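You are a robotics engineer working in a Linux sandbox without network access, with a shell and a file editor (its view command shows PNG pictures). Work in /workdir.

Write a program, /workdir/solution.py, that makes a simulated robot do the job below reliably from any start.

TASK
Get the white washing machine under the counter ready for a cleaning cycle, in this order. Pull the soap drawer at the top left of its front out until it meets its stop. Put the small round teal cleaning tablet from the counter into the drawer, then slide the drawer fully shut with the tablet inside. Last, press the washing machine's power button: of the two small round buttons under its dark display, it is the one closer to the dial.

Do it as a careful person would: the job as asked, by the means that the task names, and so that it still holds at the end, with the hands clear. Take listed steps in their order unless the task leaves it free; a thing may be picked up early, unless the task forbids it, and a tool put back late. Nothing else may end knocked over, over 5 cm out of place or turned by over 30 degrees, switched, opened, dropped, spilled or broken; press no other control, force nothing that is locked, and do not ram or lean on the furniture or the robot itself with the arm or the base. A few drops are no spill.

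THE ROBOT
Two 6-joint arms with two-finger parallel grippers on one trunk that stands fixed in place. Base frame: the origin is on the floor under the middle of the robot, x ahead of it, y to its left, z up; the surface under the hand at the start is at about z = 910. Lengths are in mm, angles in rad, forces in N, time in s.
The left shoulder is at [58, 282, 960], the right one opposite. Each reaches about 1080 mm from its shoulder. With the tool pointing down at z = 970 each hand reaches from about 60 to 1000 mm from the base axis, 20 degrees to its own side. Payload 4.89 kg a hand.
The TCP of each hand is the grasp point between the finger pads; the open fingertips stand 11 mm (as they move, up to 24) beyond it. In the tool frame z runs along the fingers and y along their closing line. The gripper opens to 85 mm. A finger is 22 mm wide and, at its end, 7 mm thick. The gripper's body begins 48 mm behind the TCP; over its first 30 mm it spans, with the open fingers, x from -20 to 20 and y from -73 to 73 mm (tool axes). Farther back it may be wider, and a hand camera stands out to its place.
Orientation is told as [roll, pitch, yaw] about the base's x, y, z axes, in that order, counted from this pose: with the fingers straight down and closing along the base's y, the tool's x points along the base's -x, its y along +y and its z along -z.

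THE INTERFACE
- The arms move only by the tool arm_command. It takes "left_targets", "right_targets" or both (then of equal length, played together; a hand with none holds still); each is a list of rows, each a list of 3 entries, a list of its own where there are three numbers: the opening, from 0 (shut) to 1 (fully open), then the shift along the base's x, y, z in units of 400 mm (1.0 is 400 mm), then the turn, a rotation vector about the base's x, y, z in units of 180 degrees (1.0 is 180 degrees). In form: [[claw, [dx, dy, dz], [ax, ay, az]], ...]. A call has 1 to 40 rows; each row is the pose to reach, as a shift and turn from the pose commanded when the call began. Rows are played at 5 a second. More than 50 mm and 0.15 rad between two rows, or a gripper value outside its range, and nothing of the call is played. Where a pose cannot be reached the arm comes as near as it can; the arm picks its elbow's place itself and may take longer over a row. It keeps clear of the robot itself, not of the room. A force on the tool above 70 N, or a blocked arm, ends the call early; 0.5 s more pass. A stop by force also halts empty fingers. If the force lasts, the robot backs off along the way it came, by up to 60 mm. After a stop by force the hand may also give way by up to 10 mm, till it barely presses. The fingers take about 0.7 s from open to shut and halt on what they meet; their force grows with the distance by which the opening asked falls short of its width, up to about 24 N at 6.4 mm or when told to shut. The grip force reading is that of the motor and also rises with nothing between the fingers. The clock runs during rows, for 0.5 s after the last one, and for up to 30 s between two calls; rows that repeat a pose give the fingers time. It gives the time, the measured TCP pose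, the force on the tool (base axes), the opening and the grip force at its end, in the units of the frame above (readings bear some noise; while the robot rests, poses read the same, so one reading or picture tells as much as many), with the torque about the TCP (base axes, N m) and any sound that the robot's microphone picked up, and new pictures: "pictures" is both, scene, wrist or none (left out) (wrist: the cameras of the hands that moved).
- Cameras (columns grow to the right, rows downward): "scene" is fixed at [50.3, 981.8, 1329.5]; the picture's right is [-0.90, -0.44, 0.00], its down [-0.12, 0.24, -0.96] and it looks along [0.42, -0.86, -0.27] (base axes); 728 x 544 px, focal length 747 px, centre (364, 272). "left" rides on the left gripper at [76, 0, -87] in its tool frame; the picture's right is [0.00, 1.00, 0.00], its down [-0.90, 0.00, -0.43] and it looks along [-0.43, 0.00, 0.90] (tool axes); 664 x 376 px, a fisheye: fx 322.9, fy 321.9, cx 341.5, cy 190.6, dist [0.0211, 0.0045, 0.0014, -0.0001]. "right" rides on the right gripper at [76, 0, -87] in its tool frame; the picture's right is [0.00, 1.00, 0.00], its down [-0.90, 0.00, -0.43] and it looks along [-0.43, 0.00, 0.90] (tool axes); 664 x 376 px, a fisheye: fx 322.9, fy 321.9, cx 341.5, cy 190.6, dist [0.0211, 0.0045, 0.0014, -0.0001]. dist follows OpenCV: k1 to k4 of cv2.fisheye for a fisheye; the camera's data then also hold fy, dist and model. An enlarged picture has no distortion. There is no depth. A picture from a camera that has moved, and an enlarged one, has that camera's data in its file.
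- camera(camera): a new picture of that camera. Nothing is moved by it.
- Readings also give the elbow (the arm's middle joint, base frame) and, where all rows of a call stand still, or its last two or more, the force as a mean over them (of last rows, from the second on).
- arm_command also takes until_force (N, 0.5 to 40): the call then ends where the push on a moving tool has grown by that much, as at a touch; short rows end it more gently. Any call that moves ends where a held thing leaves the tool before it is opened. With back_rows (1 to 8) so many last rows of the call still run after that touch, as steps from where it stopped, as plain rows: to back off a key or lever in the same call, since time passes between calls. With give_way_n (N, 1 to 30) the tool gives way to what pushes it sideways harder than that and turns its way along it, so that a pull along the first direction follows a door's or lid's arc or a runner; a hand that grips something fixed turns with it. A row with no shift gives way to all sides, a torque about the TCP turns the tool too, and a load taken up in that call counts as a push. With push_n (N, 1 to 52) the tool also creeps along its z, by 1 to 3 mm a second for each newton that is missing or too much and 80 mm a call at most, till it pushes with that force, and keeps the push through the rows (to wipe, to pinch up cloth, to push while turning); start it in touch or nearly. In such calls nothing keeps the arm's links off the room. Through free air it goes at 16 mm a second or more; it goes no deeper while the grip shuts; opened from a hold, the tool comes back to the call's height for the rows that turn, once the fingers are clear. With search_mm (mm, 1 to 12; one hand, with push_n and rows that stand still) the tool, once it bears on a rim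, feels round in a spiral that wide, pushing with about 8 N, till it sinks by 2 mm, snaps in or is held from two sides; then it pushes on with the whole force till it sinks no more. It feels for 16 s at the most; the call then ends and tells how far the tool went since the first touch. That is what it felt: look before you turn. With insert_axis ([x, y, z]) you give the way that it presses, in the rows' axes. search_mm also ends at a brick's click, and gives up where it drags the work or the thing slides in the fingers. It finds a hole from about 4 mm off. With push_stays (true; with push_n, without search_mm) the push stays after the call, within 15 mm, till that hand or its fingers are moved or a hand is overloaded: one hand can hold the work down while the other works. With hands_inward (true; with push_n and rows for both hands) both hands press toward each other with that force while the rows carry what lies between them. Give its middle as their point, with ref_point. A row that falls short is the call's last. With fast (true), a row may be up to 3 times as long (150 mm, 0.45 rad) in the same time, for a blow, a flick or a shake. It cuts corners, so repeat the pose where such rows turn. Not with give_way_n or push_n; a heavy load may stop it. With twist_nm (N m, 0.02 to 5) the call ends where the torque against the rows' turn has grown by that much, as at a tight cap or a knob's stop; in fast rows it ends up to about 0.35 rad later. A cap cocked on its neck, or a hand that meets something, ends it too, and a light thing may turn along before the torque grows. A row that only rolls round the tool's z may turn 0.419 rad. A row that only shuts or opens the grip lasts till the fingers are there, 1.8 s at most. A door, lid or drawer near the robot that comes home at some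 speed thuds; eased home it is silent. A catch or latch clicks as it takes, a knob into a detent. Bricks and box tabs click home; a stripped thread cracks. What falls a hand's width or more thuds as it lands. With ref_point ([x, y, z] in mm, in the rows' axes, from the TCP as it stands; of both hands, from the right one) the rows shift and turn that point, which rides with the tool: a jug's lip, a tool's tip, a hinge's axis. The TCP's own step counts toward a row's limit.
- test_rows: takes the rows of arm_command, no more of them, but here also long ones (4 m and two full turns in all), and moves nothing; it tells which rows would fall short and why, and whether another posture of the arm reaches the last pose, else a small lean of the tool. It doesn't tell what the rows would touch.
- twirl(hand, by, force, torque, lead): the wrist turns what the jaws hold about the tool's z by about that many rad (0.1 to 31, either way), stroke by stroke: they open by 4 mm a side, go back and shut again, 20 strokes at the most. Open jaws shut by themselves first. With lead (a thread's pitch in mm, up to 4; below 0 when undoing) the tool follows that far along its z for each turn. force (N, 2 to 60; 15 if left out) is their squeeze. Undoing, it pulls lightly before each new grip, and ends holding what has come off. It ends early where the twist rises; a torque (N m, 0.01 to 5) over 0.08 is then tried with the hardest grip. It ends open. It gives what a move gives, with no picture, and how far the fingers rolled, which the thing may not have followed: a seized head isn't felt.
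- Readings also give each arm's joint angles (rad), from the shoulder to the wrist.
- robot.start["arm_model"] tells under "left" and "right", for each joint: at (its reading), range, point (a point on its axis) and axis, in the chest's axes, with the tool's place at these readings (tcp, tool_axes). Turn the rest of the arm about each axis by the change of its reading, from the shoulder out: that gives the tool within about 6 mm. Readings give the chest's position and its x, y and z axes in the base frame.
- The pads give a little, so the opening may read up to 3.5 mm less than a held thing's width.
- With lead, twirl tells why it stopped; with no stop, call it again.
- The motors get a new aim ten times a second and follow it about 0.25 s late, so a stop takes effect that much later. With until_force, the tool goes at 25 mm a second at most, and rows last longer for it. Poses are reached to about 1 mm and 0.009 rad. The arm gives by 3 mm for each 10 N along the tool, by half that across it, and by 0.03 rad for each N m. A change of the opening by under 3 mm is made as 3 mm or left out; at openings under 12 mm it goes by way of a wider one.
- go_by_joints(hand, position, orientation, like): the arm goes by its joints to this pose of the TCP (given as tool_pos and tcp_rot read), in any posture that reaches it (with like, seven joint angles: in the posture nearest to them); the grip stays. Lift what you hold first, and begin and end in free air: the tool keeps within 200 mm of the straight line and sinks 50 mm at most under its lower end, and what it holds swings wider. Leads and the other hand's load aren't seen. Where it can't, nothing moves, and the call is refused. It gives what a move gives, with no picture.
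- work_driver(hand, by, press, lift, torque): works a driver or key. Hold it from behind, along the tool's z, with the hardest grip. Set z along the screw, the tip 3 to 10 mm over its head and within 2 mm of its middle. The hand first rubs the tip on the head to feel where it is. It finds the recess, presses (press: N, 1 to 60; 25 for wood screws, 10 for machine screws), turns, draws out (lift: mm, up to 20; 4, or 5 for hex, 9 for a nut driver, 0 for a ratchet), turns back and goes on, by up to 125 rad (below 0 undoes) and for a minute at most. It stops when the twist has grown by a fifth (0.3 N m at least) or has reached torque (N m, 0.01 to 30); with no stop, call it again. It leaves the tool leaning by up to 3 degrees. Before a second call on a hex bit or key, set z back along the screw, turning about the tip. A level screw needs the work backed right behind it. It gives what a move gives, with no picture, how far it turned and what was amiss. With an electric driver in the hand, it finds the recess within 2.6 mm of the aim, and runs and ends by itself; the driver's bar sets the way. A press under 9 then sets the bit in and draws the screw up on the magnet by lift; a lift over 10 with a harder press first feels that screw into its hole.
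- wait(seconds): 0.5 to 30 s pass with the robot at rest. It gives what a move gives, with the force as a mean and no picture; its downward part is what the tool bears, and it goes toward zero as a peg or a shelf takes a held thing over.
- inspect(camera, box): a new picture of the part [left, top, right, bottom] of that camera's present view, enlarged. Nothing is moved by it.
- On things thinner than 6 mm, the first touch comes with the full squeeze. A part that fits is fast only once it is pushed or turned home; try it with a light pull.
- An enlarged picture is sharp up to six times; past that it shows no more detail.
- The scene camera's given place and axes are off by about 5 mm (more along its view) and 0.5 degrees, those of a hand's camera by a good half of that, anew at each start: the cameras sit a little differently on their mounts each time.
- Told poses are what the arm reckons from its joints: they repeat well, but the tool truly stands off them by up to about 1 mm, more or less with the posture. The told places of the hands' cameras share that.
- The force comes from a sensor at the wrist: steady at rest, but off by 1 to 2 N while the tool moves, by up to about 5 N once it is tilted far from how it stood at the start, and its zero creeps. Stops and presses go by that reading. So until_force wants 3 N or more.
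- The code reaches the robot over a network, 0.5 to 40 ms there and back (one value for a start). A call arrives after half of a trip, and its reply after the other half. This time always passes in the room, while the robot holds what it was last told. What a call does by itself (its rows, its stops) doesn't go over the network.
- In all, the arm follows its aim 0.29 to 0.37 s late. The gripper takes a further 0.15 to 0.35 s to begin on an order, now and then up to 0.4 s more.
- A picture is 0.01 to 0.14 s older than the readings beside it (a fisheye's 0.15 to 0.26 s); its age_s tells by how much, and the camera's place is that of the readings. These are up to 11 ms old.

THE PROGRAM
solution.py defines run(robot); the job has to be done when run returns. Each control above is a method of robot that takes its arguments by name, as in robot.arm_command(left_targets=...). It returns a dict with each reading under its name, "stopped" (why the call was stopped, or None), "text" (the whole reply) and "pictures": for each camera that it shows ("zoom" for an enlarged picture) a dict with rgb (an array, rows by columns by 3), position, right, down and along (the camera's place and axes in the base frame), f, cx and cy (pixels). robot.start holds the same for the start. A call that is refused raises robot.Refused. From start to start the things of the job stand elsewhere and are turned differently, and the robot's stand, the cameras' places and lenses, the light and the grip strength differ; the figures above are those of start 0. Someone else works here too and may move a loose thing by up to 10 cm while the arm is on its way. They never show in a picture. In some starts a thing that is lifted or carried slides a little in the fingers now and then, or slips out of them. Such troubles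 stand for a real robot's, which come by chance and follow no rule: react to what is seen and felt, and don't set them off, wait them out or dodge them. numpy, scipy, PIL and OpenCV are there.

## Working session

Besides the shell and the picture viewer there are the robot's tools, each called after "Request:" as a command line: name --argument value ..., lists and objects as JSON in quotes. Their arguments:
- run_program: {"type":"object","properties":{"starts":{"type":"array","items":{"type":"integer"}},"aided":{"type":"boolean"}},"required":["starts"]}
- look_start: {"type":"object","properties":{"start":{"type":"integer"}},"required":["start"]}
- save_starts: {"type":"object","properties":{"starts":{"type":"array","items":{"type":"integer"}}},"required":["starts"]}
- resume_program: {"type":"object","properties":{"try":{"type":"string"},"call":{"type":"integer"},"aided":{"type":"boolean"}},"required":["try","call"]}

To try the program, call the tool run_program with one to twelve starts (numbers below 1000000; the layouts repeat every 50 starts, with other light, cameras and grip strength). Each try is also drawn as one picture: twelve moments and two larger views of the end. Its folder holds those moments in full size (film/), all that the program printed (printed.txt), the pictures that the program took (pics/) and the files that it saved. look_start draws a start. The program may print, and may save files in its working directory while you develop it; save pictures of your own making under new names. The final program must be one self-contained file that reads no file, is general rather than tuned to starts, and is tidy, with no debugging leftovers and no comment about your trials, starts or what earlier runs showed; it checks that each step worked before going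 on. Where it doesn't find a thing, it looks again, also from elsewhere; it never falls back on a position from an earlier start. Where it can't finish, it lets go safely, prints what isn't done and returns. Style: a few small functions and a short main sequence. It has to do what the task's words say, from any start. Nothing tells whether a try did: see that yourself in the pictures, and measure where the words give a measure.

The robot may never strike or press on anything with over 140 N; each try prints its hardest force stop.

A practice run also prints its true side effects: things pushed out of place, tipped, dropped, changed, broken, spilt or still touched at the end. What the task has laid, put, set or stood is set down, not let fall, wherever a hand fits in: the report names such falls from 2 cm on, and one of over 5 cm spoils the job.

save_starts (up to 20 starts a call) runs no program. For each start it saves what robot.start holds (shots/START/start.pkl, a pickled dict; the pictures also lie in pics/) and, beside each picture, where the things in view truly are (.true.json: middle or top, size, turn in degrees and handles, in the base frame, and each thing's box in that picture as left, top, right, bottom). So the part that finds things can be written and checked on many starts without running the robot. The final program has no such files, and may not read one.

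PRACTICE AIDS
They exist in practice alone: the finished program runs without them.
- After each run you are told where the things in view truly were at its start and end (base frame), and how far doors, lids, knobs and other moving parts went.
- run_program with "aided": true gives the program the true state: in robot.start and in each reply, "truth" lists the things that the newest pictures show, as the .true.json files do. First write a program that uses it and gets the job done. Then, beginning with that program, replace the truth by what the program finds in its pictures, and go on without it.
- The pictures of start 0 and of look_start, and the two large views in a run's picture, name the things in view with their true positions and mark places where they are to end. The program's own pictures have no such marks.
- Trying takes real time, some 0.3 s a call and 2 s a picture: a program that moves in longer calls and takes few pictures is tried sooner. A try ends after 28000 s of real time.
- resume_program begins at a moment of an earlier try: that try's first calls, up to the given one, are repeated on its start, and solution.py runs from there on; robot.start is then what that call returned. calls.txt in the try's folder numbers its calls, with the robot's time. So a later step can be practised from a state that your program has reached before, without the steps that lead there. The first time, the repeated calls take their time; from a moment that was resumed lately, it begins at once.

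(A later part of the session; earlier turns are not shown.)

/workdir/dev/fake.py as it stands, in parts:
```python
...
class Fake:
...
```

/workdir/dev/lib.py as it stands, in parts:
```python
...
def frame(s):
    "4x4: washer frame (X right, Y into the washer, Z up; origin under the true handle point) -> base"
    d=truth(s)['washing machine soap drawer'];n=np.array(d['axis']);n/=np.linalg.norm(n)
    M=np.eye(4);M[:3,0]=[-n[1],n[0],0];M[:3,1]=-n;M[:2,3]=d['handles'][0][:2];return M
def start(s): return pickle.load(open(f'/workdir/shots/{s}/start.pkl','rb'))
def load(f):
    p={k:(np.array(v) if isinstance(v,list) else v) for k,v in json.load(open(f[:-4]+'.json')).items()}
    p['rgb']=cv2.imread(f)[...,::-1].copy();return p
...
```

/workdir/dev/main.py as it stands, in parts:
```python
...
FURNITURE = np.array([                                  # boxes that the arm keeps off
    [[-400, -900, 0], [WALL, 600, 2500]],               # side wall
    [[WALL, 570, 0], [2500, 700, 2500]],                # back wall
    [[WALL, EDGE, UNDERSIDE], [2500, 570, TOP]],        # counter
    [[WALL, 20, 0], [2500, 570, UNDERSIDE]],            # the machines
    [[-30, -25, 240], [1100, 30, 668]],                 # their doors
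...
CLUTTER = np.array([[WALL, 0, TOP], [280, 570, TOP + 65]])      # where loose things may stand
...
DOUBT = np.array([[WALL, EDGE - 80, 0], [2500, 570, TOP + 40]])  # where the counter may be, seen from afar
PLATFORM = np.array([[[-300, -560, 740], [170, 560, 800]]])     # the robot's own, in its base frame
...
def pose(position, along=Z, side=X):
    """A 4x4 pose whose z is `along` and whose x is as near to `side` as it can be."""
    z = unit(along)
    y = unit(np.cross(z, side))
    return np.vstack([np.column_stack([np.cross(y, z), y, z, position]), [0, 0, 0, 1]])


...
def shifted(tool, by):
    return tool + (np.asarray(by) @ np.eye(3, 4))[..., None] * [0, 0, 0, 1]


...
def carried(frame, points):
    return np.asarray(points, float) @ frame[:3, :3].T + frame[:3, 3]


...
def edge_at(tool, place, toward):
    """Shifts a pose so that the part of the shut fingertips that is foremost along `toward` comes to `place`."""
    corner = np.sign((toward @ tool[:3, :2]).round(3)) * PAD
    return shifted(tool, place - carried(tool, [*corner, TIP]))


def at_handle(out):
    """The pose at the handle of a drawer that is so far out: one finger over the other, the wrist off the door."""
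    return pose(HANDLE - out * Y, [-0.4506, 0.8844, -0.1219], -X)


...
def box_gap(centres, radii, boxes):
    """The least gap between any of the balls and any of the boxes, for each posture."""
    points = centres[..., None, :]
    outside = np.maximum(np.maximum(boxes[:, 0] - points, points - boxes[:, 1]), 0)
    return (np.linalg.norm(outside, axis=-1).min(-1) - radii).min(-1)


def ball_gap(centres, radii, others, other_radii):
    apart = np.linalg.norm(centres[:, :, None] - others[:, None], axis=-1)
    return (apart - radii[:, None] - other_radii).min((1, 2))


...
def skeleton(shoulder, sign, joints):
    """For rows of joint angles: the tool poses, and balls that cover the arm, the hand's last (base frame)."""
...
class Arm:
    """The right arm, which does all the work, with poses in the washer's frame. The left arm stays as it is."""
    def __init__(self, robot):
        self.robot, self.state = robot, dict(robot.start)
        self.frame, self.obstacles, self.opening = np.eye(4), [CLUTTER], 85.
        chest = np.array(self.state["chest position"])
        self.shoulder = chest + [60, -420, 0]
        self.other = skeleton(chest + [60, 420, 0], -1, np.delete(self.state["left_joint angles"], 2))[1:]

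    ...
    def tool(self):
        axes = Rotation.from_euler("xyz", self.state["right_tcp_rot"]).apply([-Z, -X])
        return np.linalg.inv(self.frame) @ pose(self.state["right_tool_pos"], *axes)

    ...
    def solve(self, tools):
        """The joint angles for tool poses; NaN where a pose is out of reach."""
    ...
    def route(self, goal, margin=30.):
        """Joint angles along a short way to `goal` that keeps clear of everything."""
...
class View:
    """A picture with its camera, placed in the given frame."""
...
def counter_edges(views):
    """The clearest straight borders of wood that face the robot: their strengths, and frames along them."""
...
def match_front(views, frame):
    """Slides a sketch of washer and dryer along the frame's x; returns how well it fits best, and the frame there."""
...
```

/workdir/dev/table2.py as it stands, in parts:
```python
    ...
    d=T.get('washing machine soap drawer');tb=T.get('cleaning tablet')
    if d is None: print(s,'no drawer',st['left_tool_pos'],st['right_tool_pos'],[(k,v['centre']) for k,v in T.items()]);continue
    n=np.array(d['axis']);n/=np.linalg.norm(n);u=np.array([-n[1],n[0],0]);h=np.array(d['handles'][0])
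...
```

View /workdir/runs/020_start338/film.png

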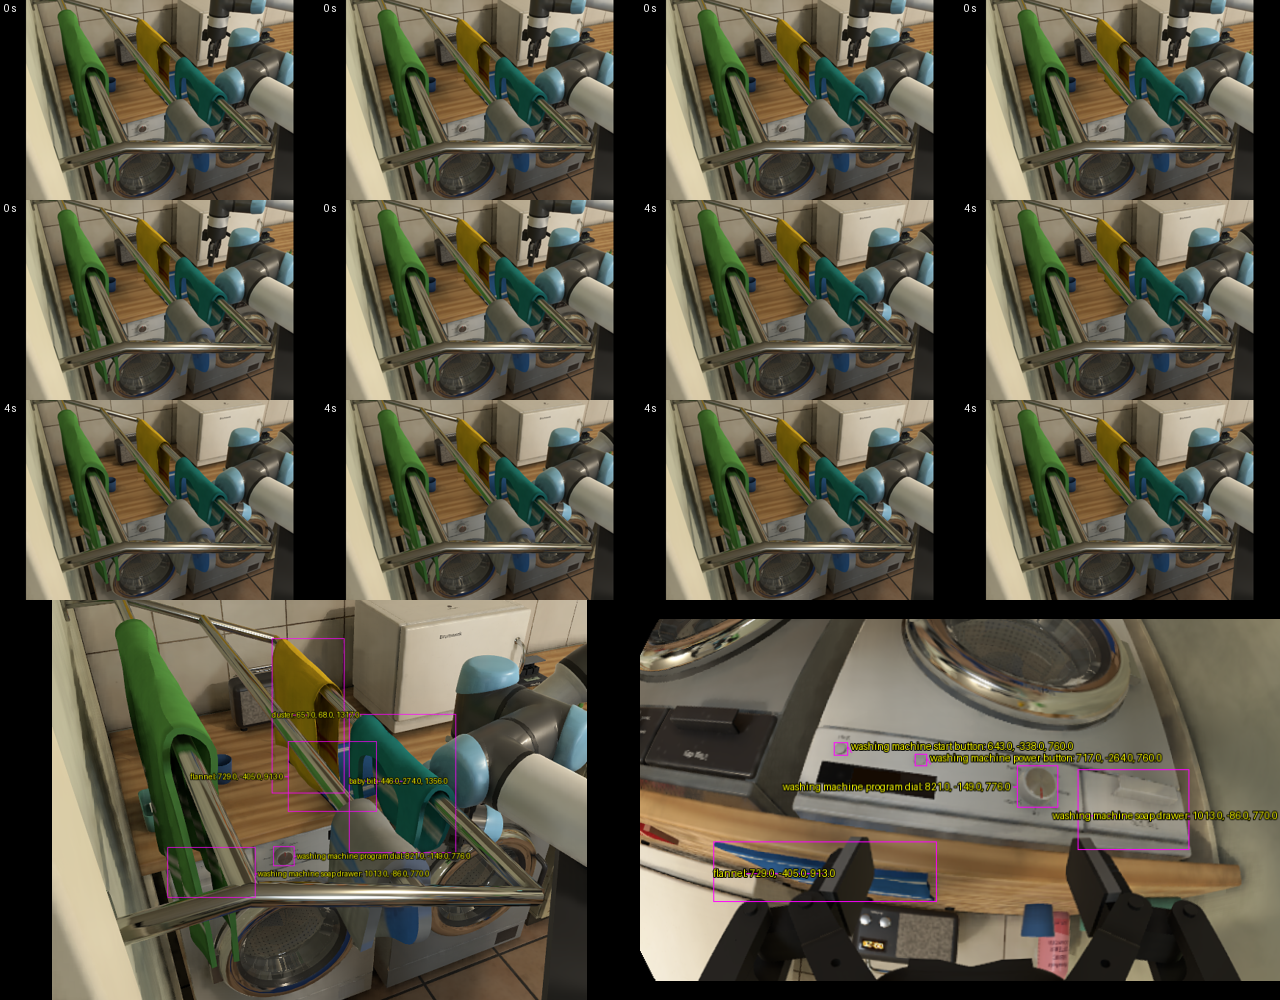

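```bash
cd /workdir/dev && cat fake.py; cat > q1.py <<'E'
from main import *;import main,lib,fake,w3
np.set_printoptions(suppress=True,linewidth=200)
S=[0,4,17,20,38,21,39,48,24,34,30,40]
for s in S:
    st=lib.start(s);print(s,np.round(st['left_tool_pos']),np.round(st['left_joint angles'],2),np.round(st['right_tool_pos']))
arm=Arm(fake.Fake(38));F=lib.frame(38)
for dx,dy in [(0,0),(0,-15),(0,15),(15,0),(-15,0)]:
    arm.frame=shifted(F,F[:3,:3]@[dx,dy,0])
    for p in ([321.2,-207.3,938.5],[320,-240,920],[300,-215,900]):
        J=arm.solve(pose(p,[-0.2,1,-1],-Z));_,c,r=skeleton(arm.shoulder,1,J)
        ap=np.linalg.norm(c[0][:,None]-arm.other[0][0],axis=-1)-r[:,None]-arm.other[1]
        print(dx,dy,p,ap.min().round(),np.unravel_index(ap.argmin(),ap.shape),J.round(2))
print('press')
for s in S:
    arm=Arm(fake.Fake(s));arm.frame=lib.frame(s);out=[]
    for back in (70,15,0):
        press=edge_at(pose([342,20,760],[-0.17,0.93,-0.34],-Z),[342,20,761],Y);J=arm.solve(shifted(press,-back*Y));_,c,r=skeleton(arm.shoulder,1,J)
        b=carried(np.linalg.inv(arm.frame),c)
        out.append([float(x[0].round()) for x in (box_gap(b[:,:-7],r[:-7],FURNITURE),box_gap(b,r,FURNITURE),box_gap(c[:,3:],r[3:],PLATFORM),ball_gap(c,r,*arm.other),ball_gap(c[:,-7:],r[-7:],c[:,:18],r[:18]))])
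    print(s,out,J.round(2))
E
python3 q1.py
```

```text
import sys;sys.path.insert(0,'/workdir/dev')
from lib import start,frame,truth
import numpy as np
class Fake:
    def __init__(s,n): s.start=start(n)
def teleport(arm,T):
    from scipy.spatial.transform import Rotation
    q=arm.solve(T)[0];B=arm.cell.frame@T;st=arm.cell.state
    st[arm.name+'_joint angles']=np.insert(q,2,0);st[arm.name+'_tool_pos']=B[:3,3]
    st[arm.name+'_tcp_rot']=Rotation.from_matrix(B[:3,:3]@np.diag([-1,1,-1.])).as_euler('xyz')
0 [384. 282. 964.] [ 0.01 -0.32  0.    2.3   1.98  1.57  0.01] [ 621. -425. 1142.]
4 [ 383.   60. 1283.] [ 0.56 -0.    0.    1.21  1.21  1.57  0.56] [ 542. -372. 1142.]
17 [ 372.  110. 1246.] [ 0.47 -0.14  0.    1.43  1.3   1.57  0.47] [ 474. -299. 1212.]
20 [ 357.  151. 1246.] [ 0.39 -0.23  0.    1.5   1.28  1.57  0.39] [ 511. -230. 1208.]
38 [ 368.  123. 1224.] [ 0.45 -0.18  0.    1.52  1.35  1.57  0.45] [ 493. -266. 1180.]
21 [ 360.  143. 1225.] [ 0.41 -0.23  0.    1.56  1.33  1.57  0.41] [ 599. -266. 1166.]
39 [ 372.  111. 1182.] [ 0.47 -0.17  0.    1.62  1.45  1.57  0.47] [ 494. -266. 1244.]
48 [ 374.  102. 1244.] [ 0.49 -0.12  0.    1.42  1.3   1.57  0.49] [ 440. -177. 1228.]
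24 [ 385.   51. 1245.] [ 0.57 -0.01  0.    1.32  1.31  1.57  0.57] [ 440. -347. 1172.]
34 [ 361.  141. 1246.] [ 0.41 -0.21  0.    1.49  1.28  1.57  0.41] [ 500. -252. 1229.]
30 [ 373.  103. 1195.] [ 0.48 -0.15  0.    1.57  1.43  1.57  0.48] [ 503. -248. 1148.]
40 [ 385.  -42. 1202.] [0.72 0.15 0.   1.26 1.41 1.57 0.72] [ 497. -517. 1118.]
0 0 [321.2, -207.3, 938.5] 99.0 (np.int64(23), np.int64(31)) [[0.62 0.42 1.93 2.69 2.3  1.08]]
0 0 [320, -240, 920] 93.0 (np.int64(23), np.int64(31)) [[0.68 0.45 1.93 2.67 2.32 1.15]]
0 0 [300, -215, 900] 119.0 (np.int64(23), np.int64(31)) [[0.64 0.52 1.89 2.74 2.31 1.1 ]]
0 -15 [321.2, -207.3, 938.5] 89.0 (np.int64(23), np.int64(31)) [[0.65 0.41 1.93 2.66 2.31 1.11]]
0 -15 [320, -240, 920] 86.0 (np.int64(23), np.int64(31)) [[0.71 0.44 1.92 2.64 2.33 1.19]]
0 -15 [300, -215, 900] 110.0 (np.int64(23), np.int64(31)) [[0.67 0.52 1.89 2.71 2.32 1.14]]
0 15 [321.2, -207.3, 938.5] 110.0 (np.int64(23), np.int64(31)) [[0.6  0.42 1.93 2.72 2.29 1.04]]
0 15 [320, -240, 920] 101.0 (np.int64(23), np.int64(31)) [[0.66 0.45 1.94 2.7  2.31 1.12]]
0 15 [300, -215, 900] 128.0 (np.int64(23), np.int64(31)) [[0.62 0.52 1.89 2.76 2.3  1.07]]
15 0 [321.2, -207.3, 938.5] 104.0 (np.int64(23), np.int64(31)) [[0.62 0.39 1.98 2.71 2.3  1.07]]
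15 0 [320, -240, 920] 98.0 (np.int64(23), np.int64(31)) [[0.68 0.42 1.98 2.69 2.32 1.15]]
15 0 [300, -215, 900] 121.0 (np.int64(23), np.int64(31)) [[0.64 0.5  1.93 2.76 2.31 1.1 ]]
-15 0 [321.2, -207.3, 938.5] 96.0 (np.int64(23), np.int64(31)) [[0.63 0.44 1.89 2.67 2.3  1.08]]
-15 0 [320, -240, 920] 89.0 (np.int64(23), np.int64(31)) [[0.69 0.47 1.89 2.65 2.32 1.16]]
-15 0 [300, -215, 900] 117.0 (np.int64(23), np.int64(31)) [[0.65 0.54 1.84 2.71 2.31 1.11]]
press
0 [[95.0, 77.0, 78.0, 274.0, 17.0], [50.0, 22.0, 122.0, 297.0, 27.0], [38.0, 7.0, 134.0, 305.0, 30.0]] [[0.36 1.11 2.08 4.2  2.45 0.45]]
4 [[106.0, 77.0, 152.0, 143.0, 23.0], [62.0, 22.0, 195.0, 166.0, 33.0], [50.0, 7.0, 206.0, 173.0, 36.0]] [[0.3  1.12 1.91 4.07 2.41 0.41]]
17 [[116.0, 77.0, 191.0, 177.0, 32.0], [73.0, 22.0, 225.0, 206.0, 42.0], [61.0, 7.0, 226.0, 214.0, 45.0]] [[0.22 1.13 1.86 4.08 2.33 0.35]]
20 [[107.0, 77.0, 185.0, 181.0, 20.0], [63.0, 22.0, 217.0, 204.0, 29.0], [51.0, 7.0, 218.0, 212.0, 32.0]] [[0.35 1.14 1.78 3.93 2.45 0.45]]
38 [[107.0, 77.0, 185.0, 147.0, 20.0], [63.0, 22.0, 217.0, 169.0, 29.0], [51.0, 7.0, 217.0, 176.0, 32.0]] [[0.35 1.14 1.78 3.93 2.45 0.45]]
21 [[98.0, 77.0, 147.0, 149.0, 12.0], [53.0, 22.0, 190.0, 165.0, 21.0], [41.0, 7.0, 201.0, 170.0, 24.0]] [[0.44 1.12 1.82 3.89 2.52 0.52]]
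39 [[98.0, 77.0, 147.0, 105.0, 12.0], [53.0, 22.0, 190.0, 117.0, 21.0], [41.0, 7.0, 201.0, 122.0, 24.0]] [[0.44 1.12 1.82 3.89 2.52 0.52]]
48 [[98.0, 77.0, 147.0, 137.0, 12.0], [53.0, 22.0, 190.0, 148.0, 21.0], [41.0, 7.0, 201.0, 153.0, 24.0]] [[0.44 1.12 1.82 3.89 2.52 0.52]]
24 [[97.0, 77.0, 111.0, 106.0, 14.0], [52.0, 22.0, 155.0, 117.0, 24.0], [39.0, 7.0, 167.0, 123.0, 27.0]] [[0.4  1.11 1.95 4.04 2.49 0.49]]
34 [[97.0, 77.0, 111.0, 160.0, 14.0], [52.0, 22.0, 155.0, 179.0, 24.0], [40.0, 7.0, 167.0, 186.0, 27.0]] [[0.4  1.11 1.95 4.04 2.49 0.49]]
30 [[117.0, 77.0, 217.0, 134.0, 29.0], [74.0, 22.0, 218.0, 161.0, 38.0], [62.0, 7.0, 219.0, 169.0, 40.0]] [[0.27 1.15 1.73 3.94 2.37 0.38]]
40 [[96.0, 77.0, 36.0, 345.0, 41.0], [62.0, 22.0, 53.0, 357.0, 58.0], [52.0, 7.0, 60.0, 360.0, 63.0]] [[-0.87  1.16  2.22  4.56  2.06  0.19]]
```

```bash
cd /workdir && ls runs/020_start324/pics runs/020_start324/film; python3 - <<'E'
import json
for t in json.load(open('shots/24/pics/000_scene.true.json'))['things']:
    if 'drawer' in t['name']: print(t)
E
python3 - <<'E'
import cv2,glob,numpy as np
fs=sorted(glob.glob('/workdir/runs/020_start324/pics/*right.png'))
a=cv2.imread(fs[-1]);print(fs,a.shape)
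cv2.imwrite('/workdir/dev/v.png',cv2.resize(a[60:260,400:664],None,fx=4,fy=4,interpolation=cv2.INTER_CUBIC))
E
```

```text
runs/020_start324/film:
00_0s.png
01_0s.png
02_8s.png
03_8s.png
04_8s.png
05_15s.png
06_15s.png
07_25s.png
08_25s.png
09_25s.png
10_29s.png
11_29s.png

runs/020_start324/pics:
000_left.json
000_left.png
000_right.json
000_right.png
000_scene.json
000_scene.png
002_right.json
002_right.png
004_right.json
004_right.png
005_zoom.json
005_zoom.png
{'name': 'washing machine soap drawer', 'centre': [942.0, -86.0, 770.0], 'handles': [[871.0, -8.0, 751.0]], 'moves': 'slides', 'axis': [-0.71, 0.71, 0.0], 'now': 0.0, 'shut_open': [0.0, 200.0]}
['/workdir/runs/020_start324/pics/000_right.png', '/workdir/runs/020_start324/pics/002_right.png', '/workdir/runs/020_start324/pics/004_right.png'] (376, 664, 3)
```

View /workdir/dev/v.png

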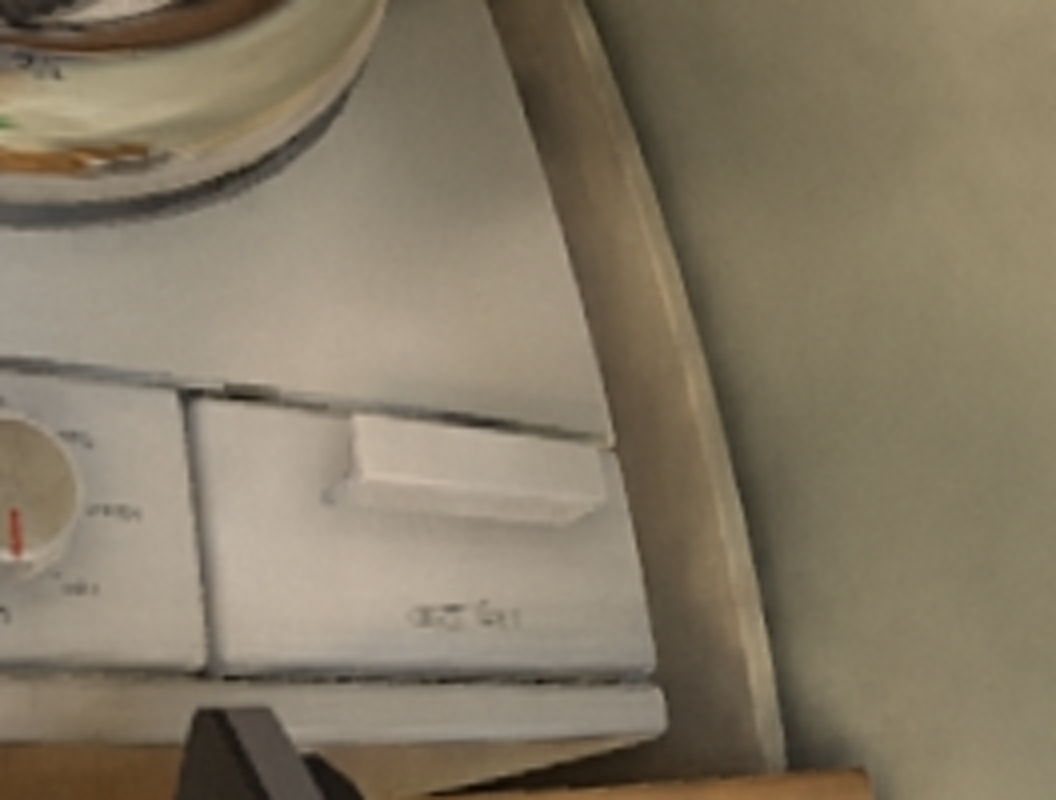

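```bash
cd /workdir/dev && cat > q2.py <<'E'
from main import *;import main,lib,fake,w3
np.set_printoptions(suppress=True,linewidth=200)
S=[0,4,17,38,21,24,30,40]
for al in ([-0.17,0.93,-0.34],[-0.3,0.9,-0.34],[-0.4,0.86,-0.34],[-0.3,0.87,-0.42],[-0.3,0.92,-0.25]):
  print(al)
  for s in S:
    arm=Arm(fake.Fake(s));arm.frame=lib.frame(s);out=[]
    press=edge_at(pose([342,20,760],al,-Z),[342,20,761],Y)
    J=arm.solve([shifted(press,-back*Y) for back in (70,15,-5)]);_,c,r=skeleton(arm.shoulder,1,J)
    b=carried(np.linalg.inv(arm.frame),c)
    print('  ',s,[float(x.min().round()) for x in (box_gap(b[:,:-7],r[:-7],FURNITURE),box_gap(c[:,3:],r[3:],PLATFORM),ball_gap(c,r,*arm.other),ball_gap(c[:,-7:],r[-7:],c[:,:18],r[:18]))],J[0].round(2))
E
python3 q2.py
cat > q3.py <<'E'
from main import *;import main,lib,fake,w3
from scipy.optimize import least_squares
np.set_printoptions(suppress=True,linewidth=200)
for s in range(50):
    st=lib.start(s);arm=Arm(fake.Fake(s));arm.frame=F=lib.frame(s)
    q=np.delete(st['left_joint angles'],2);sh=np.array(st['chest position'])+[60,420,0];T=skeleton(sh,-1,q)[0][0];p=T[:3,3]
    if p[1]>250: continue
    out=[]
    looks=arm.solve([pose(x,[-0.2,1,-1],-Z) for x in ([320,-240,920],[450,-240,920],[300,-215,900],[380,-200,915])]+[at_handle(260)])
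    _,c,r=skeleton(arm.shoulder,1,looks)
    for d in ([0,0,0],[-50,75,0],[-100,150,0],[-120,200,0]):
        qq=least_squares(lambda x:((skeleton(sh,-1,x)[0][0]-shifted(T,d))*[300,300,300,1]).ravel(),q).x
        _,cl,rl=skeleton(sh,-1,qq)
        out.append((int(box_gap(carried(np.linalg.inv(F),cl),rl,FURNITURE)[0]),int(np.nanmin(ball_gap(c,r,cl,rl)))))
    print(s,p.round(),np.round(st['left_tool_pos']),out,qq.round(2))
E
python3 q3.py
```

```text
[-0.17, 0.93, -0.34]
   0 [34.0, 78.0, 274.0, 17.0] [0.51 1.1  2.12 4.1  2.58 0.61]
   4 [46.0, 152.0, 143.0, 23.0] [0.44 1.11 1.96 4.02 2.52 0.53]
   17 [57.0, 191.0, 177.0, 32.0] [0.34 1.12 1.93 4.07 2.44 0.44]
   38 [47.0, 185.0, 147.0, 20.0] [0.47 1.12 1.83 3.87 2.55 0.56]
   21 [37.0, 147.0, 149.0, 12.0] [0.57 1.1  1.86 3.78 2.62 0.68]
   24 [35.0, 111.0, 106.0, 14.0] [0.55 1.09 2.   3.93 2.6  0.65]
   30 [58.0, 217.0, 134.0, 29.0] [0.38 1.13 1.8  3.92 2.47 0.47]
   40 [49.0, 36.0, 345.0, 41.0] [-0.72  1.18  2.29  4.62  2.2   0.26]
[-0.3, 0.9, -0.34]
   0 [21.0, 69.0, 275.0, 27.0] [0.47 1.13 2.17 4.32 2.43 0.43]
   4 [37.0, 142.0, 152.0, 41.0] [0.4  1.12 2.02 4.21 2.37 0.37]
   17 [49.0, 180.0, 191.0, 49.0] [0.29 1.13 1.99 4.23 2.27 0.31]
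   38 [38.0, 176.0, 154.0, 37.0] [0.44 1.13 1.89 4.06 2.4  0.4 ]
   21 [28.0, 139.0, 154.0, 27.0] [0.54 1.12 1.91 4.01 2.48 0.48]
   24 [26.0, 103.0, 108.0, 30.0] [0.51 1.11 2.05 4.16 2.46 0.46]
   30 [50.0, 213.0, 145.0, 46.0] [0.34 1.13 1.86 4.09 2.32 0.34]
   40 [nan, nan, nan, nan] [nan nan nan nan nan nan]
[-0.4, 0.86, -0.34]
   0 [8.0, 63.0, 282.0, 38.0] [0.42 1.15 2.21 4.47 2.28 0.32]
   4 [27.0, 135.0, 164.0, 54.0] [0.35 1.13 2.07 4.34 2.22 0.28]
   17 [40.0, 172.0, 206.0, 62.0] [0.24 1.13 2.04 4.34 2.12 0.22]
   38 [29.0, 170.0, 163.0, 50.0] [0.4  1.13 1.94 4.19 2.26 0.3 ]
   21 [18.0, 133.0, 159.0, 42.0] [0.5  1.12 1.96 4.16 2.36 0.37]
   24 [14.0, 97.0, 114.0, 41.0] [0.47 1.13 2.09 4.31 2.33 0.34]
   30 [41.0, 206.0, 157.0, 57.0] [0.3  1.13 1.91 4.2  2.17 0.25]
   40 [nan, nan, nan, nan] [nan nan nan nan nan nan]
[-0.3, 0.87, -0.42]
   0 [22.0, 66.0, 296.0, 39.0] [0.45 1.06 2.22 4.21 2.37 0.49]
   4 [36.0, 139.0, 148.0, 46.0] [0.38 1.05 2.07 4.1  2.31 0.43]
   17 [48.0, 176.0, 183.0, 56.0] [0.28 1.06 2.04 4.12 2.22 0.36]
   38 [36.0, 173.0, 149.0, 41.0] [0.42 1.06 1.94 3.95 2.34 0.46]
   21 [25.0, 136.0, 150.0, 32.0] [0.52 1.05 1.97 3.9  2.42 0.55]
   24 [24.0, 101.0, 105.0, 35.0] [0.49 1.04 2.1  4.05 2.4  0.52]
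   30 [48.0, 210.0, 141.0, 51.0] [0.33 1.07 1.91 3.98 2.26 0.39]
   40 [nan, nan, nan, nan] [nan nan nan nan nan nan]
[-0.3, 0.92, -0.25]
   0 [20.0, 79.0, 256.0, 13.0] [0.49 1.2  2.1  4.45 2.48 0.34]
   4 [37.0, 151.0, 163.0, 28.0] [0.41 1.19 1.96 4.34 2.41 0.29]
   17 [49.0, 188.0, 204.0, 41.0] [0.31 1.2  1.93 4.35 2.32 0.24]
   38 [42.0, 185.0, 166.0, 31.0] [0.45 1.2  1.82 4.19 2.45 0.32]
   21 [31.0, 147.0, 164.0, 22.0] [0.55 1.19 1.84 4.15 2.54 0.39]
   24 [26.0, 112.0, 116.0, 17.0] [0.52 1.19 1.98 4.29 2.52 0.37]
   30 [54.0, 204.0, 154.0, 38.0] [0.35 1.21 1.8  4.21 2.36 0.26]
   40 [nan, nan, nan, nan] [nan nan nan nan nan nan]
4 [ 383.   60. 1283.] [ 383.   60. 1283.] [(6, 133), (8, 167), (18, 226), (34, 232)] [ 0.12 -0.53  1.57  1.04  1.57  0.12]
5 [ 382.   69. 1283.] [ 382.   69. 1283.] [(4, 137), (8, 174), (20, 234), (29, 228)] [ 0.08 -0.55  1.58  1.03  1.57  0.08]
8 [ 377.   94. 1283.] [ 377.   94. 1283.] [(-37, 163), (-30, 191), (-25, 214), (-32, 198)] [-0.04 -0.59  1.59  1.    1.57 -0.04]
11 [ 384.   59. 1245.] [ 383.   59. 1246.] [(-9, 98), (-10, 138), (-5, 204), (2, 233)] [ 0.13 -0.57  1.69  1.12  1.57  0.13]
13 [ 377.   92. 1283.] [ 377.   92. 1283.] [(-37, 163), (-30, 190), (-25, 215), (-33, 198)] [-0.03 -0.59  1.59  1.    1.57 -0.03]
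14 [ 383.   64. 1284.] [ 383.   64. 1283.] [(5, 135), (8, 170), (19, 230), (31, 231)] [ 0.1  -0.54  1.57  1.03  1.57  0.1 ]
16 [ 379.   83. 1283.] [ 379.   82. 1283.] [(-37, 159), (-30, 184), (-25, 218), (-34, 201)] [ 0.02 -0.57  1.58  1.01  1.57  0.02]
17 [ 372.  110. 1246.] [ 372.  110. 1246.] [(-17, 146), (-12, 212), (29, 260), (9, 241)] [-0.13 -0.67  1.72  1.05  1.57 -0.13]
19 [ 379.   86. 1283.] [ 378.   86. 1283.] [(-37, 161), (-31, 186), (-25, 217), (-36, 200)] [ 0.   -0.58  1.59  1.01  1.57  0.  ]
20 [ 358.  151. 1247.] [ 357.  151. 1246.] [(11, 128), (17, 193), (61, 219), (41, 209)] [-0.41 -0.75  1.73  0.98  1.57 -0.41]
21 [ 360.  143. 1225.] [ 360.  143. 1225.] [(0, 83), (5, 138), (33, 200), (44, 191)] [-0.35 -0.77  1.8   1.03  1.57 -0.35]
22 [ 365.  133. 1246.] [ 365.  133. 1246.] [(-20, 136), (-15, 196), (13, 223), (-1, 208)] [-0.28 -0.71  1.73  1.01  1.57 -0.28]
24 [ 386.   51. 1244.] [ 385.   51. 1245.] [(-8, 98), (-10, 109), (-6, 161), (-3, 203)] [ 0.16 -0.56  1.69  1.13  1.57  0.16]
25 [ 381.   74. 1282.] [ 381.   74. 1282.] [(-37, 156), (-31, 177), (-25, 222), (-29, 204)] [ 0.06 -0.56  1.58  1.02  1.57  0.06]
26 [ 378.   89. 1283.] [ 378.   89. 1283.] [(-37, 162), (-30, 188), (-25, 216), (-35, 199)] [-0.01 -0.58  1.59  1.    1.57 -0.01]
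27 [ 383.   62. 1283.] [ 383.   62. 1283.] [(6, 133), (8, 168), (18, 228), (33, 232)] [ 0.12 -0.54  1.57  1.04  1.57  0.12]
29 [ 367.  128. 1246.] [ 367.  129. 1246.] [(-20, 133), (-15, 192), (9, 225), (0, 209)] [-0.24 -0.7   1.73  1.02  1.57 -0.24]
30 [ 374.  103. 1195.] [ 373.  103. 1195.] [(0, 89), (1, 165), (38, 236), (60, 242)] [-0.09 -0.71  1.87  1.16  1.57 -0.09]
31 [ 379.   81. 1283.] [ 379.   81. 1283.] [(-37, 159), (-30, 183), (-25, 219), (-33, 202)] [ 0.03 -0.57  1.58  1.01  1.57  0.02]
32 [ 382.   74. 1283.] [ 381.   74. 1283.] [(-37, 158), (-31, 179), (-25, 221), (-30, 204)] [ 0.06 -0.56  1.58  1.02  1.57  0.06]
33 [ 380.   84. 1283.] [ 379.   83. 1283.] [(-37, 160), (-31, 184), (-25, 218), (-36, 201)] [ 0.01 -0.57  1.59  1.01  1.57  0.01]
34 [ 361.  141. 1246.] [ 361.  141. 1246.] [(-20, 122), (-14, 170), (0, 195), (-4, 185)] [-0.34 -0.73  1.73  1.    1.57 -0.34]
37 [ 385.   51. 1245.] [ 385.   52. 1246.] [(-7, 96), (-9, 133), (-5, 197), (0, 236)] [ 0.16 -0.56  1.69  1.13  1.57  0.16]
38 [ 368.  123. 1224.] [ 368.  123. 1224.] [(2, 92), (5, 156), (31, 229), (53, 212)] [-0.21 -0.72  1.8   1.07  1.57 -0.21]
39 [ 372.  111. 1183.] [ 372.  111. 1182.] [(-3, 32), (0, 85), (18, 156), (41, 195)] [-0.13 -0.74  1.91  1.18  1.57 -0.13]
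40 [ 386.  -41. 1202.] [ 385.  -42. 1202.] [(169, 206), (224, 255), (293, 302), (332, 342)] [ 0.49 -0.42  1.75  1.32  1.57  0.49]
41 [ 380.   73. 1283.] [ 381.   73. 1284.] [(-37, 157), (-30, 178), (-25, 222), (-29, 205)] [ 0.06 -0.56  1.58  1.02  1.57  0.06]
42 [ 380.   76. 1283.] [ 380.   75. 1283.] [(-37, 158), (-30, 180), (-25, 221), (-31, 204)] [ 0.05 -0.56  1.58  1.02  1.57  0.05]
48 [ 374.  102. 1245.] [ 374.  102. 1244.] [(17, 88), (17, 121), (29, 185), (46, 198)] [-0.09 -0.66  1.72  1.07  1.57 -0.09]
```

```bash
cd /workdir/dev && cat > q4.py <<'E'
from main import *;import main,lib,fake,w3,glob,re
np.set_printoptions(suppress=True,linewidth=200)
def coarse(d):
    views=[View(lib.load(f'{d}/pics/000_{c}.png')) for c in('scene','left','right')]
    m=[(s,*match_front(views,f)) for s,f in counter_edges(views)];return max(m,key=lambda m:m[0]*m[1])[2]
for d in sorted(glob.glob('../runs/020*')+glob.glob('../runs/017*')):
    s=int(re.search(r'start(\d+)',d)[1]);arm=Arm(fake.Fake(s%50));arm.frame=C=coarse(d);E=np.linalg.inv(lib.frame(s))@C
    p=[321.2,-207.3,938.5] if s==338 else [320,-240,920]
    J=arm.solve(pose(p,[-0.2,1,-1],-Z));_,c,r=skeleton(arm.shoulder,1,J)
    ap=np.linalg.norm(c[0][:,None]-arm.other[0][0],axis=-1)-r[:,None]-arm.other[1]
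    print(s,E[:2,3].round(),np.degrees(np.arctan2(E[1,0],E[0,0])).round(1),ap.min().round(),np.unravel_index(ap.argmin(),ap.shape),J.round(2))
    if s==338:
        arm.obstacles=[CLUTTER,DOUBT];W=arm.route(pose([320,-240,920],[-0.2,1,-1],-Z));T,c,r=skeleton(arm.shoulder,1,W)
        for t,g in zip(T,ball_gap(c,r,*arm.other)): print('    ',(np.linalg.inv(C)@t)[:3,3].round(),g.round())
E
python3 q4.py; grep -h "other arm" ../runs/*/log.txt | head
```

```text
238 [-6.  8.] 0.0 96.0 (np.int64(23), np.int64(31)) [[0.67 0.46 1.92 2.68 2.32 1.14]]
261 [-4. 14.] -1.0 96.0 (np.int64(23), np.int64(31)) [[0.66 0.38 2.05 2.72 2.32 1.15]]
280 [ 2. -2.] 0.0 88.0 (np.int64(23), np.int64(31)) [[0.6  0.45 1.95 2.77 2.29 1.04]]
293 [ 6. -6.] 0.0 197.0 (np.int64(22), np.int64(27)) [[0.78 0.25 2.2  2.65 2.35 1.29]]
317 [ 4. -8.] 1.0 150.0 (np.int64(23), np.int64(31)) [[0.57 0.35 2.12 2.87 2.28 0.99]]
321 [-6.  2.] 0.0 83.0 (np.int64(23), np.int64(31)) [[0.77 0.45 1.89 2.56 2.34 1.27]]
324 [0. 6.] 0.0 97.0 (np.int64(23), np.int64(31)) [[0.76 0.35 2.05 2.63 2.34 1.26]]
330 [-2. 10.] -1.0 90.0 (np.int64(23), np.int64(31)) [[0.59 0.47 1.92 2.74 2.3  1.06]]
338 [-10.   8.] -1.0 97.0 (np.int64(23), np.int64(31)) [[0.62 0.44 1.88 2.65 2.31 1.1 ]]
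     [ 507. -132. 1175.] 272.0
     [ 502. -130. 1169.] 272.0
     [ 496. -129. 1163.] 272.0
     [ 491. -127. 1157.] 273.0
     [ 485. -126. 1151.] 272.0
     [ 479. -125. 1145.] 265.0
     [ 474. -124. 1139.] 259.0
     [ 468. -123. 1133.] 252.0
     [ 463. -123. 1127.] 245.0
     [ 457. -123. 1121.] 239.0
     [ 452. -123. 1115.] 232.0
     [ 446. -123. 1109.] 226.0
     [ 441. -123. 1103.] 219.0
     [ 435. -124. 1097.] 213.0
     [ 430. -124. 1091.] 206.0
     [ 424. -125. 1085.] 200.0
     [ 419. -127. 1079.] 193.0
     [ 413. -128. 1073.] 187.0
     [ 408. -130. 1067.] 181.0
     [ 403. -131. 1061.] 176.0
     [ 398. -133. 1055.] 170.0
     [ 393. -135. 1049.] 165.0
     [ 388. -138. 1043.] 160.0
     [ 384. -140. 1037.] 154.0
     [ 379. -143. 1032.] 149.0
     [ 375. -146. 1026.] 145.0
     [ 370. -149. 1020.] 140.0
     [ 366. -152. 1015.] 136.0
     [ 362. -156. 1009.] 132.0
     [ 358. -159. 1004.] 127.0
     [ 355. -163.  998.] 122.0
     [ 351. -167.  993.] 119.0
     [ 348. -171.  987.] 115.0
     [ 345. -175.  982.] 112.0
     [ 342. -180.  977.] 110.0
     [ 339. -184.  972.] 108.0
     [ 336. -189.  967.] 107.0
     [ 334. -193.  962.] 105.0
     [ 331. -198.  957.] 100.0
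     [ 329. -203.  952.] 96.0
     [ 327. -208.  947.] 93.0
     [ 325. -213.  942.] 90.0
     [ 324. -218.  938.] 89.0
     [ 323. -224.  933.] 88.0
     [ 322. -229.  929.] 88.0
     [ 321. -234.  924.] 88.0
     [ 320. -240.  920.] 90.0
340 [-5. 13.] -2.0 206.0 (np.int64(6), np.int64(32)) [[-0.36  0.12  2.49  3.08  2.24  0.89]]
3 find_washer 11 [ 321.2 -207.3  938.5] F [ 3. -1. -0.] o 85.2  right hand out of reach, approached as far as the arm can: row 10 (row 10: the arm would meet the other arm; short by 29.0 mm and 0.087 rad)
4 let_go 10 [ 321.2 -207.   938.5] F [ 3. -1. -0.] o 85.2  right hand out of reach, approached as far as the arm can: row 1 (row 1: the arm would meet the other arm; short by 4.0 mm and 0.0 rad)
```

```bash
cd /workdir/dev && cat > q3.py <<'E'
from main import *;import main,lib,fake,w3
from scipy.optimize import least_squares
np.set_printoptions(suppress=True,linewidth=200)
for s in range(50):
    st=lib.start(s);arm=Arm(fake.Fake(s));arm.frame=F=lib.frame(s)
    q=np.delete(st['left_joint angles'],2);sh=np.array(st['chest position'])+[60,420,0];T=skeleton(sh,-1,q)[0][0];p=T[:3,3]
    if p[1]>250 or s in(5,13,14,16,19,25,26,27,31,32,33,41): continue
    out=[]
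    looks=arm.solve([pose(x,[-0.2,1,-1],-Z) for x in ([320,-240,920],[450,-240,920],[300,-215,900],[380,-200,915])]+[at_handle(260),at_handle(60)])
    _,c,r=skeleton(arm.shoulder,1,looks)
    for d in ([0,0,0],[-40,20,20],[-80,40,40],[-120,60,60],[-160,80,80],[-160,80,0]):
        qq=least_squares(lambda x:((skeleton(sh,-1,x)[0][0]-shifted(T,d))*[300,300,300,1]).ravel(),q).x
        _,cl,rl=skeleton(sh,-1,qq)
        out.append((int(box_gap(carried(np.linalg.inv(F),cl),rl,FURNITURE)[0]),int(np.nanmin(ball_gap(c,r,cl,rl))),int(ball_gap(cl[:, -7:], rl[-7:], cl[:, :9], rl[:9])[0])))
    print(s,p.round(),out,q.round(2)[:2],qq.round(2)[:2])
E
python3 q3.py
```

```text
4 [ 383.   60. 1283.] [(6, 133, 308), (20, 157, 300), (33, 189, 291), (49, 219, 281), (71, 224, 271), (43, 205, 289)] [ 0.56 -0.  ] [ 0.62 -0.38]
8 [ 377.   94. 1283.] [(-37, 163, 305), (-24, 177, 296), (-8, 199, 286), (6, 228, 274), (29, 252, 262), (-5, 200, 276)] [ 0.5  -0.07] [ 0.53 -0.46]
11 [ 384.   59. 1245.] [(-9, 98, 321), (9, 123, 314), (24, 156, 305), (39, 194, 295), (56, 215, 284), (28, 181, 284)] [ 0.56 -0.03] [ 0.62 -0.41]
17 [ 372.  110. 1246.] [(-17, 146, 312), (3, 181, 301), (24, 220, 290), (52, 245, 279), (88, 256, 269), (29, 253, 260)] [ 0.47 -0.14] [ 0.48 -0.53]
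20 [ 358.  151. 1247.] [(11, 128, 300), (36, 166, 288), (61, 207, 276), (87, 251, 264), (118, 255, 253), (73, 251, 239)] [ 0.39 -0.23] [ 0.33 -0.64]
21 [ 360.  143. 1225.] [(0, 83, 303), (23, 115, 290), (47, 153, 278), (72, 195, 267), (96, 236, 256), (60, 191, 238)] [ 0.41 -0.23] [ 0.36 -0.64]
22 [ 365.  133. 1246.] [(-20, 136, 305), (0, 167, 294), (22, 203, 282), (45, 243, 271), (77, 262, 260), (22, 239, 248)] [ 0.43 -0.19] [ 0.4  -0.59]
24 [ 386.   51. 1244.] [(-8, 98, 322), (10, 109, 315), (25, 132, 306), (36, 164, 297), (46, 201, 287), (29, 137, 288)] [ 0.57 -0.01] [ 0.64 -0.39]
29 [ 367.  128. 1246.] [(-20, 133, 307), (1, 163, 295), (22, 199, 284), (44, 239, 272), (74, 264, 262), (20, 234, 250)] [ 0.44 -0.18] [ 0.42 -0.58]
30 [ 374.  103. 1195.] [(0, 89, 316), (16, 132, 302), (36, 177, 290), (57, 215, 279), (81, 225, 270), (59, 232, 247)] [ 0.48 -0.15] [ 0.5  -0.56]
34 [ 361.  141. 1246.] [(-20, 122, 303), (0, 146, 291), (21, 178, 279), (41, 214, 267), (67, 231, 257), (21, 203, 244)] [ 0.41 -0.21] [ 0.37 -0.61]
37 [ 385.   51. 1245.] [(-7, 96, 322), (10, 120, 315), (26, 152, 306), (41, 190, 296), (56, 209, 286), (29, 176, 287)] [ 0.57 -0.01] [ 0.64 -0.39]
38 [ 368.  123. 1224.] [(2, 92, 311), (25, 130, 299), (48, 171, 287), (72, 216, 275), (96, 246, 264), (58, 217, 248)] [ 0.45 -0.18] [ 0.44 -0.59]
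39 [ 372.  111. 1183.] [(-3, 32, 311), (13, 61, 297), (31, 100, 284), (51, 143, 273), (72, 188, 263), (55, 145, 237)] [ 0.47 -0.17] [ 0.48 -0.59]
40 [ 386.  -41. 1202.] [(169, 206, 344), (210, 203, 339), (251, 202, 334), (293, 199, 328), (335, 202, 322), (333, 222, 325)] [0.72 0.15] [ 0.83 -0.22]
42 [ 380.   76. 1283.] [(-37, 158, 306), (-25, 170, 298), (-13, 191, 288), (6, 219, 278), (23, 252, 267), (-5, 188, 283)] [ 0.53 -0.04] [ 0.58 -0.41]
48 [ 374.  102. 1245.] [(17, 88, 315), (40, 113, 304), (62, 147, 293), (81, 186, 282), (96, 228, 272), (65, 171, 263)] [ 0.49 -0.12] [ 0.5  -0.52]
```

```bash
cd /workdir/dev && sed -i 's/^for al in .*/for al in ([-0.17,0.9,-0.42],[-0.2,0.88,-0.45],[-0.22,0.86,-0.48]):/; s/(70,15,-5)/(50,15,-22)/' q2.py && python3 q2.py; grep -h "press_power" ../runs/01[5-7]*/log.txt ../runs/020*/log.txt | grep -E "TOUCH|click" | cut -c1-120
```

```text
[-0.17, 0.9, -0.42]
   0 [19.0, 91.0, 299.0, 25.0] [0.45 1.03 2.16 4.02 2.48 0.63]
   4 [32.0, 164.0, 145.0, 31.0] [0.39 1.04 2.   3.92 2.43 0.56]
   17 [42.0, 202.0, 179.0, 40.0] [0.29 1.05 1.96 3.96 2.35 0.47]
   38 [32.0, 198.0, 148.0, 28.0] [0.42 1.05 1.87 3.77 2.46 0.6 ]
   21 [21.0, 160.0, 150.0, 20.0] [0.51 1.04 1.9  3.7  2.52 0.7 ]
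   24 [20.0, 125.0, 103.0, 22.0] [0.49 1.02 2.04 3.85 2.51 0.67]
   30 [42.0, 232.0, 139.0, 36.0] [0.34 1.07 1.83 3.82 2.39 0.51]
   40 [42.0, 34.0, 347.0, 59.0] [-0.78  1.11  2.32  4.49  2.11  0.28]
[-0.2, 0.88, -0.45]
   0 [16.0, 88.0, 306.0, 32.0] [0.43 1.01 2.19 4.03 2.42 0.6 ]
   4 [29.0, 161.0, 143.0, 37.0] [0.37 1.02 2.03 3.93 2.37 0.54]
   17 [37.0, 199.0, 180.0, 46.0] [0.27 1.03 1.99 3.96 2.3  0.46]
   38 [27.0, 195.0, 149.0, 34.0] [0.41 1.03 1.9  3.78 2.4  0.58]
   21 [16.0, 157.0, 151.0, 26.0] [0.5  1.01 1.93 3.72 2.47 0.68]
   24 [17.0, 122.0, 101.0, 28.0] [0.47 1.   2.07 3.87 2.45 0.64]
   30 [37.0, 232.0, 140.0, 42.0] [0.32 1.05 1.86 3.81 2.33 0.5 ]
   40 [37.0, 25.0, 350.0, 68.0] [-0.81  1.09  2.36  4.49  2.05  0.26]
[-0.22, 0.86, -0.48]
   0 [14.0, 87.0, 312.0, 37.0] [0.42 0.98 2.22 4.02 2.37 0.59]
   4 [25.0, 159.0, 141.0, 43.0] [0.35 0.99 2.06 3.91 2.32 0.53]
   17 [32.0, 196.0, 181.0, 52.0] [0.26 1.   2.02 3.94 2.25 0.45]
   38 [22.0, 193.0, 150.0, 39.0] [0.4  1.01 1.93 3.77 2.35 0.57]
   21 [12.0, 156.0, 152.0, 31.0] [0.49 0.99 1.96 3.71 2.42 0.66]
   24 [13.0, 121.0, 100.0, 33.0] [0.46 0.98 2.09 3.86 2.4  0.63]
   30 [32.0, 230.0, 143.0, 47.0] [0.31 1.02 1.89 3.8  2.29 0.49]
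   40 [32.0, 18.0, 351.0, 76.0] [-0.84  1.06  2.38  4.46  1.99  0.25]
130 press_power 25 [340.3  -7.6 758.2] F [ 2. -3. -3.] o 0.0 row 15 (right hand): TOUCH heard: click
125 press_power 25 [3.372e+02 5.000e-01 7.613e+02] F [-0. -0. -1.] o 0.0 row 20 (right hand): TOUCH heard: click
110 press_power 25 [336.4  -3.6 760.4] F [-1. -3.  3.] o 0.0 row 18 (right hand): TOUCH heard: click
103 press_power 25 [336.4  -3.9 760.7] F [-1. -3. -2.] o 0.0 row 17 (right hand): TOUCH heard: click
129 press_power 25 [337.1  -3.9 764.1] F [ 2. -4. -1.] o 0.0 row 17 (right hand): TOUCH heard: click
112 press_power 25 [337.   -7.6 757.9] F [-1. -3. -0.] o 0.0 row 15 (right hand): TOUCH heard: click
190 press_power 25 [337.8  -3.6 758.8] F [ 1. -1. -1.] o 0.0 row 17 (right hand): TOUCH heard: click hardest press of ba
175 press_power 25 [336.7  -3.5 759.2] F [-5. -1.  5.] o 0.0 row 17 (right hand): TOUCH heard: click
182 press_power 25 [337.7  -6.1 758.3] F [ 0. -1.  4.] o 0.0 row 16 (right hand): TOUCH heard: click
136 press_power 25 [339.4  -5.8 759.3] F [ 0. -2.  4.] o 0.0 row 15 (right hand): TOUCH heard: click
130 press_power 26 [338.5  -5.8 758.5] F [ 6.  3. -0.] o 0.0 row 16 (right hand): TOUCH heard: click
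180 press_power 25 [339.8  -5.2 759.1] F [ 1. -6. -2.] o 0.0 row 16 (right hand): TOUCH heard: click
115 press_power 25 [337.4  -4.7 758.7] F [-1. -2. -1.] o 0.0 row 16 (right hand): TOUCH heard: click
```

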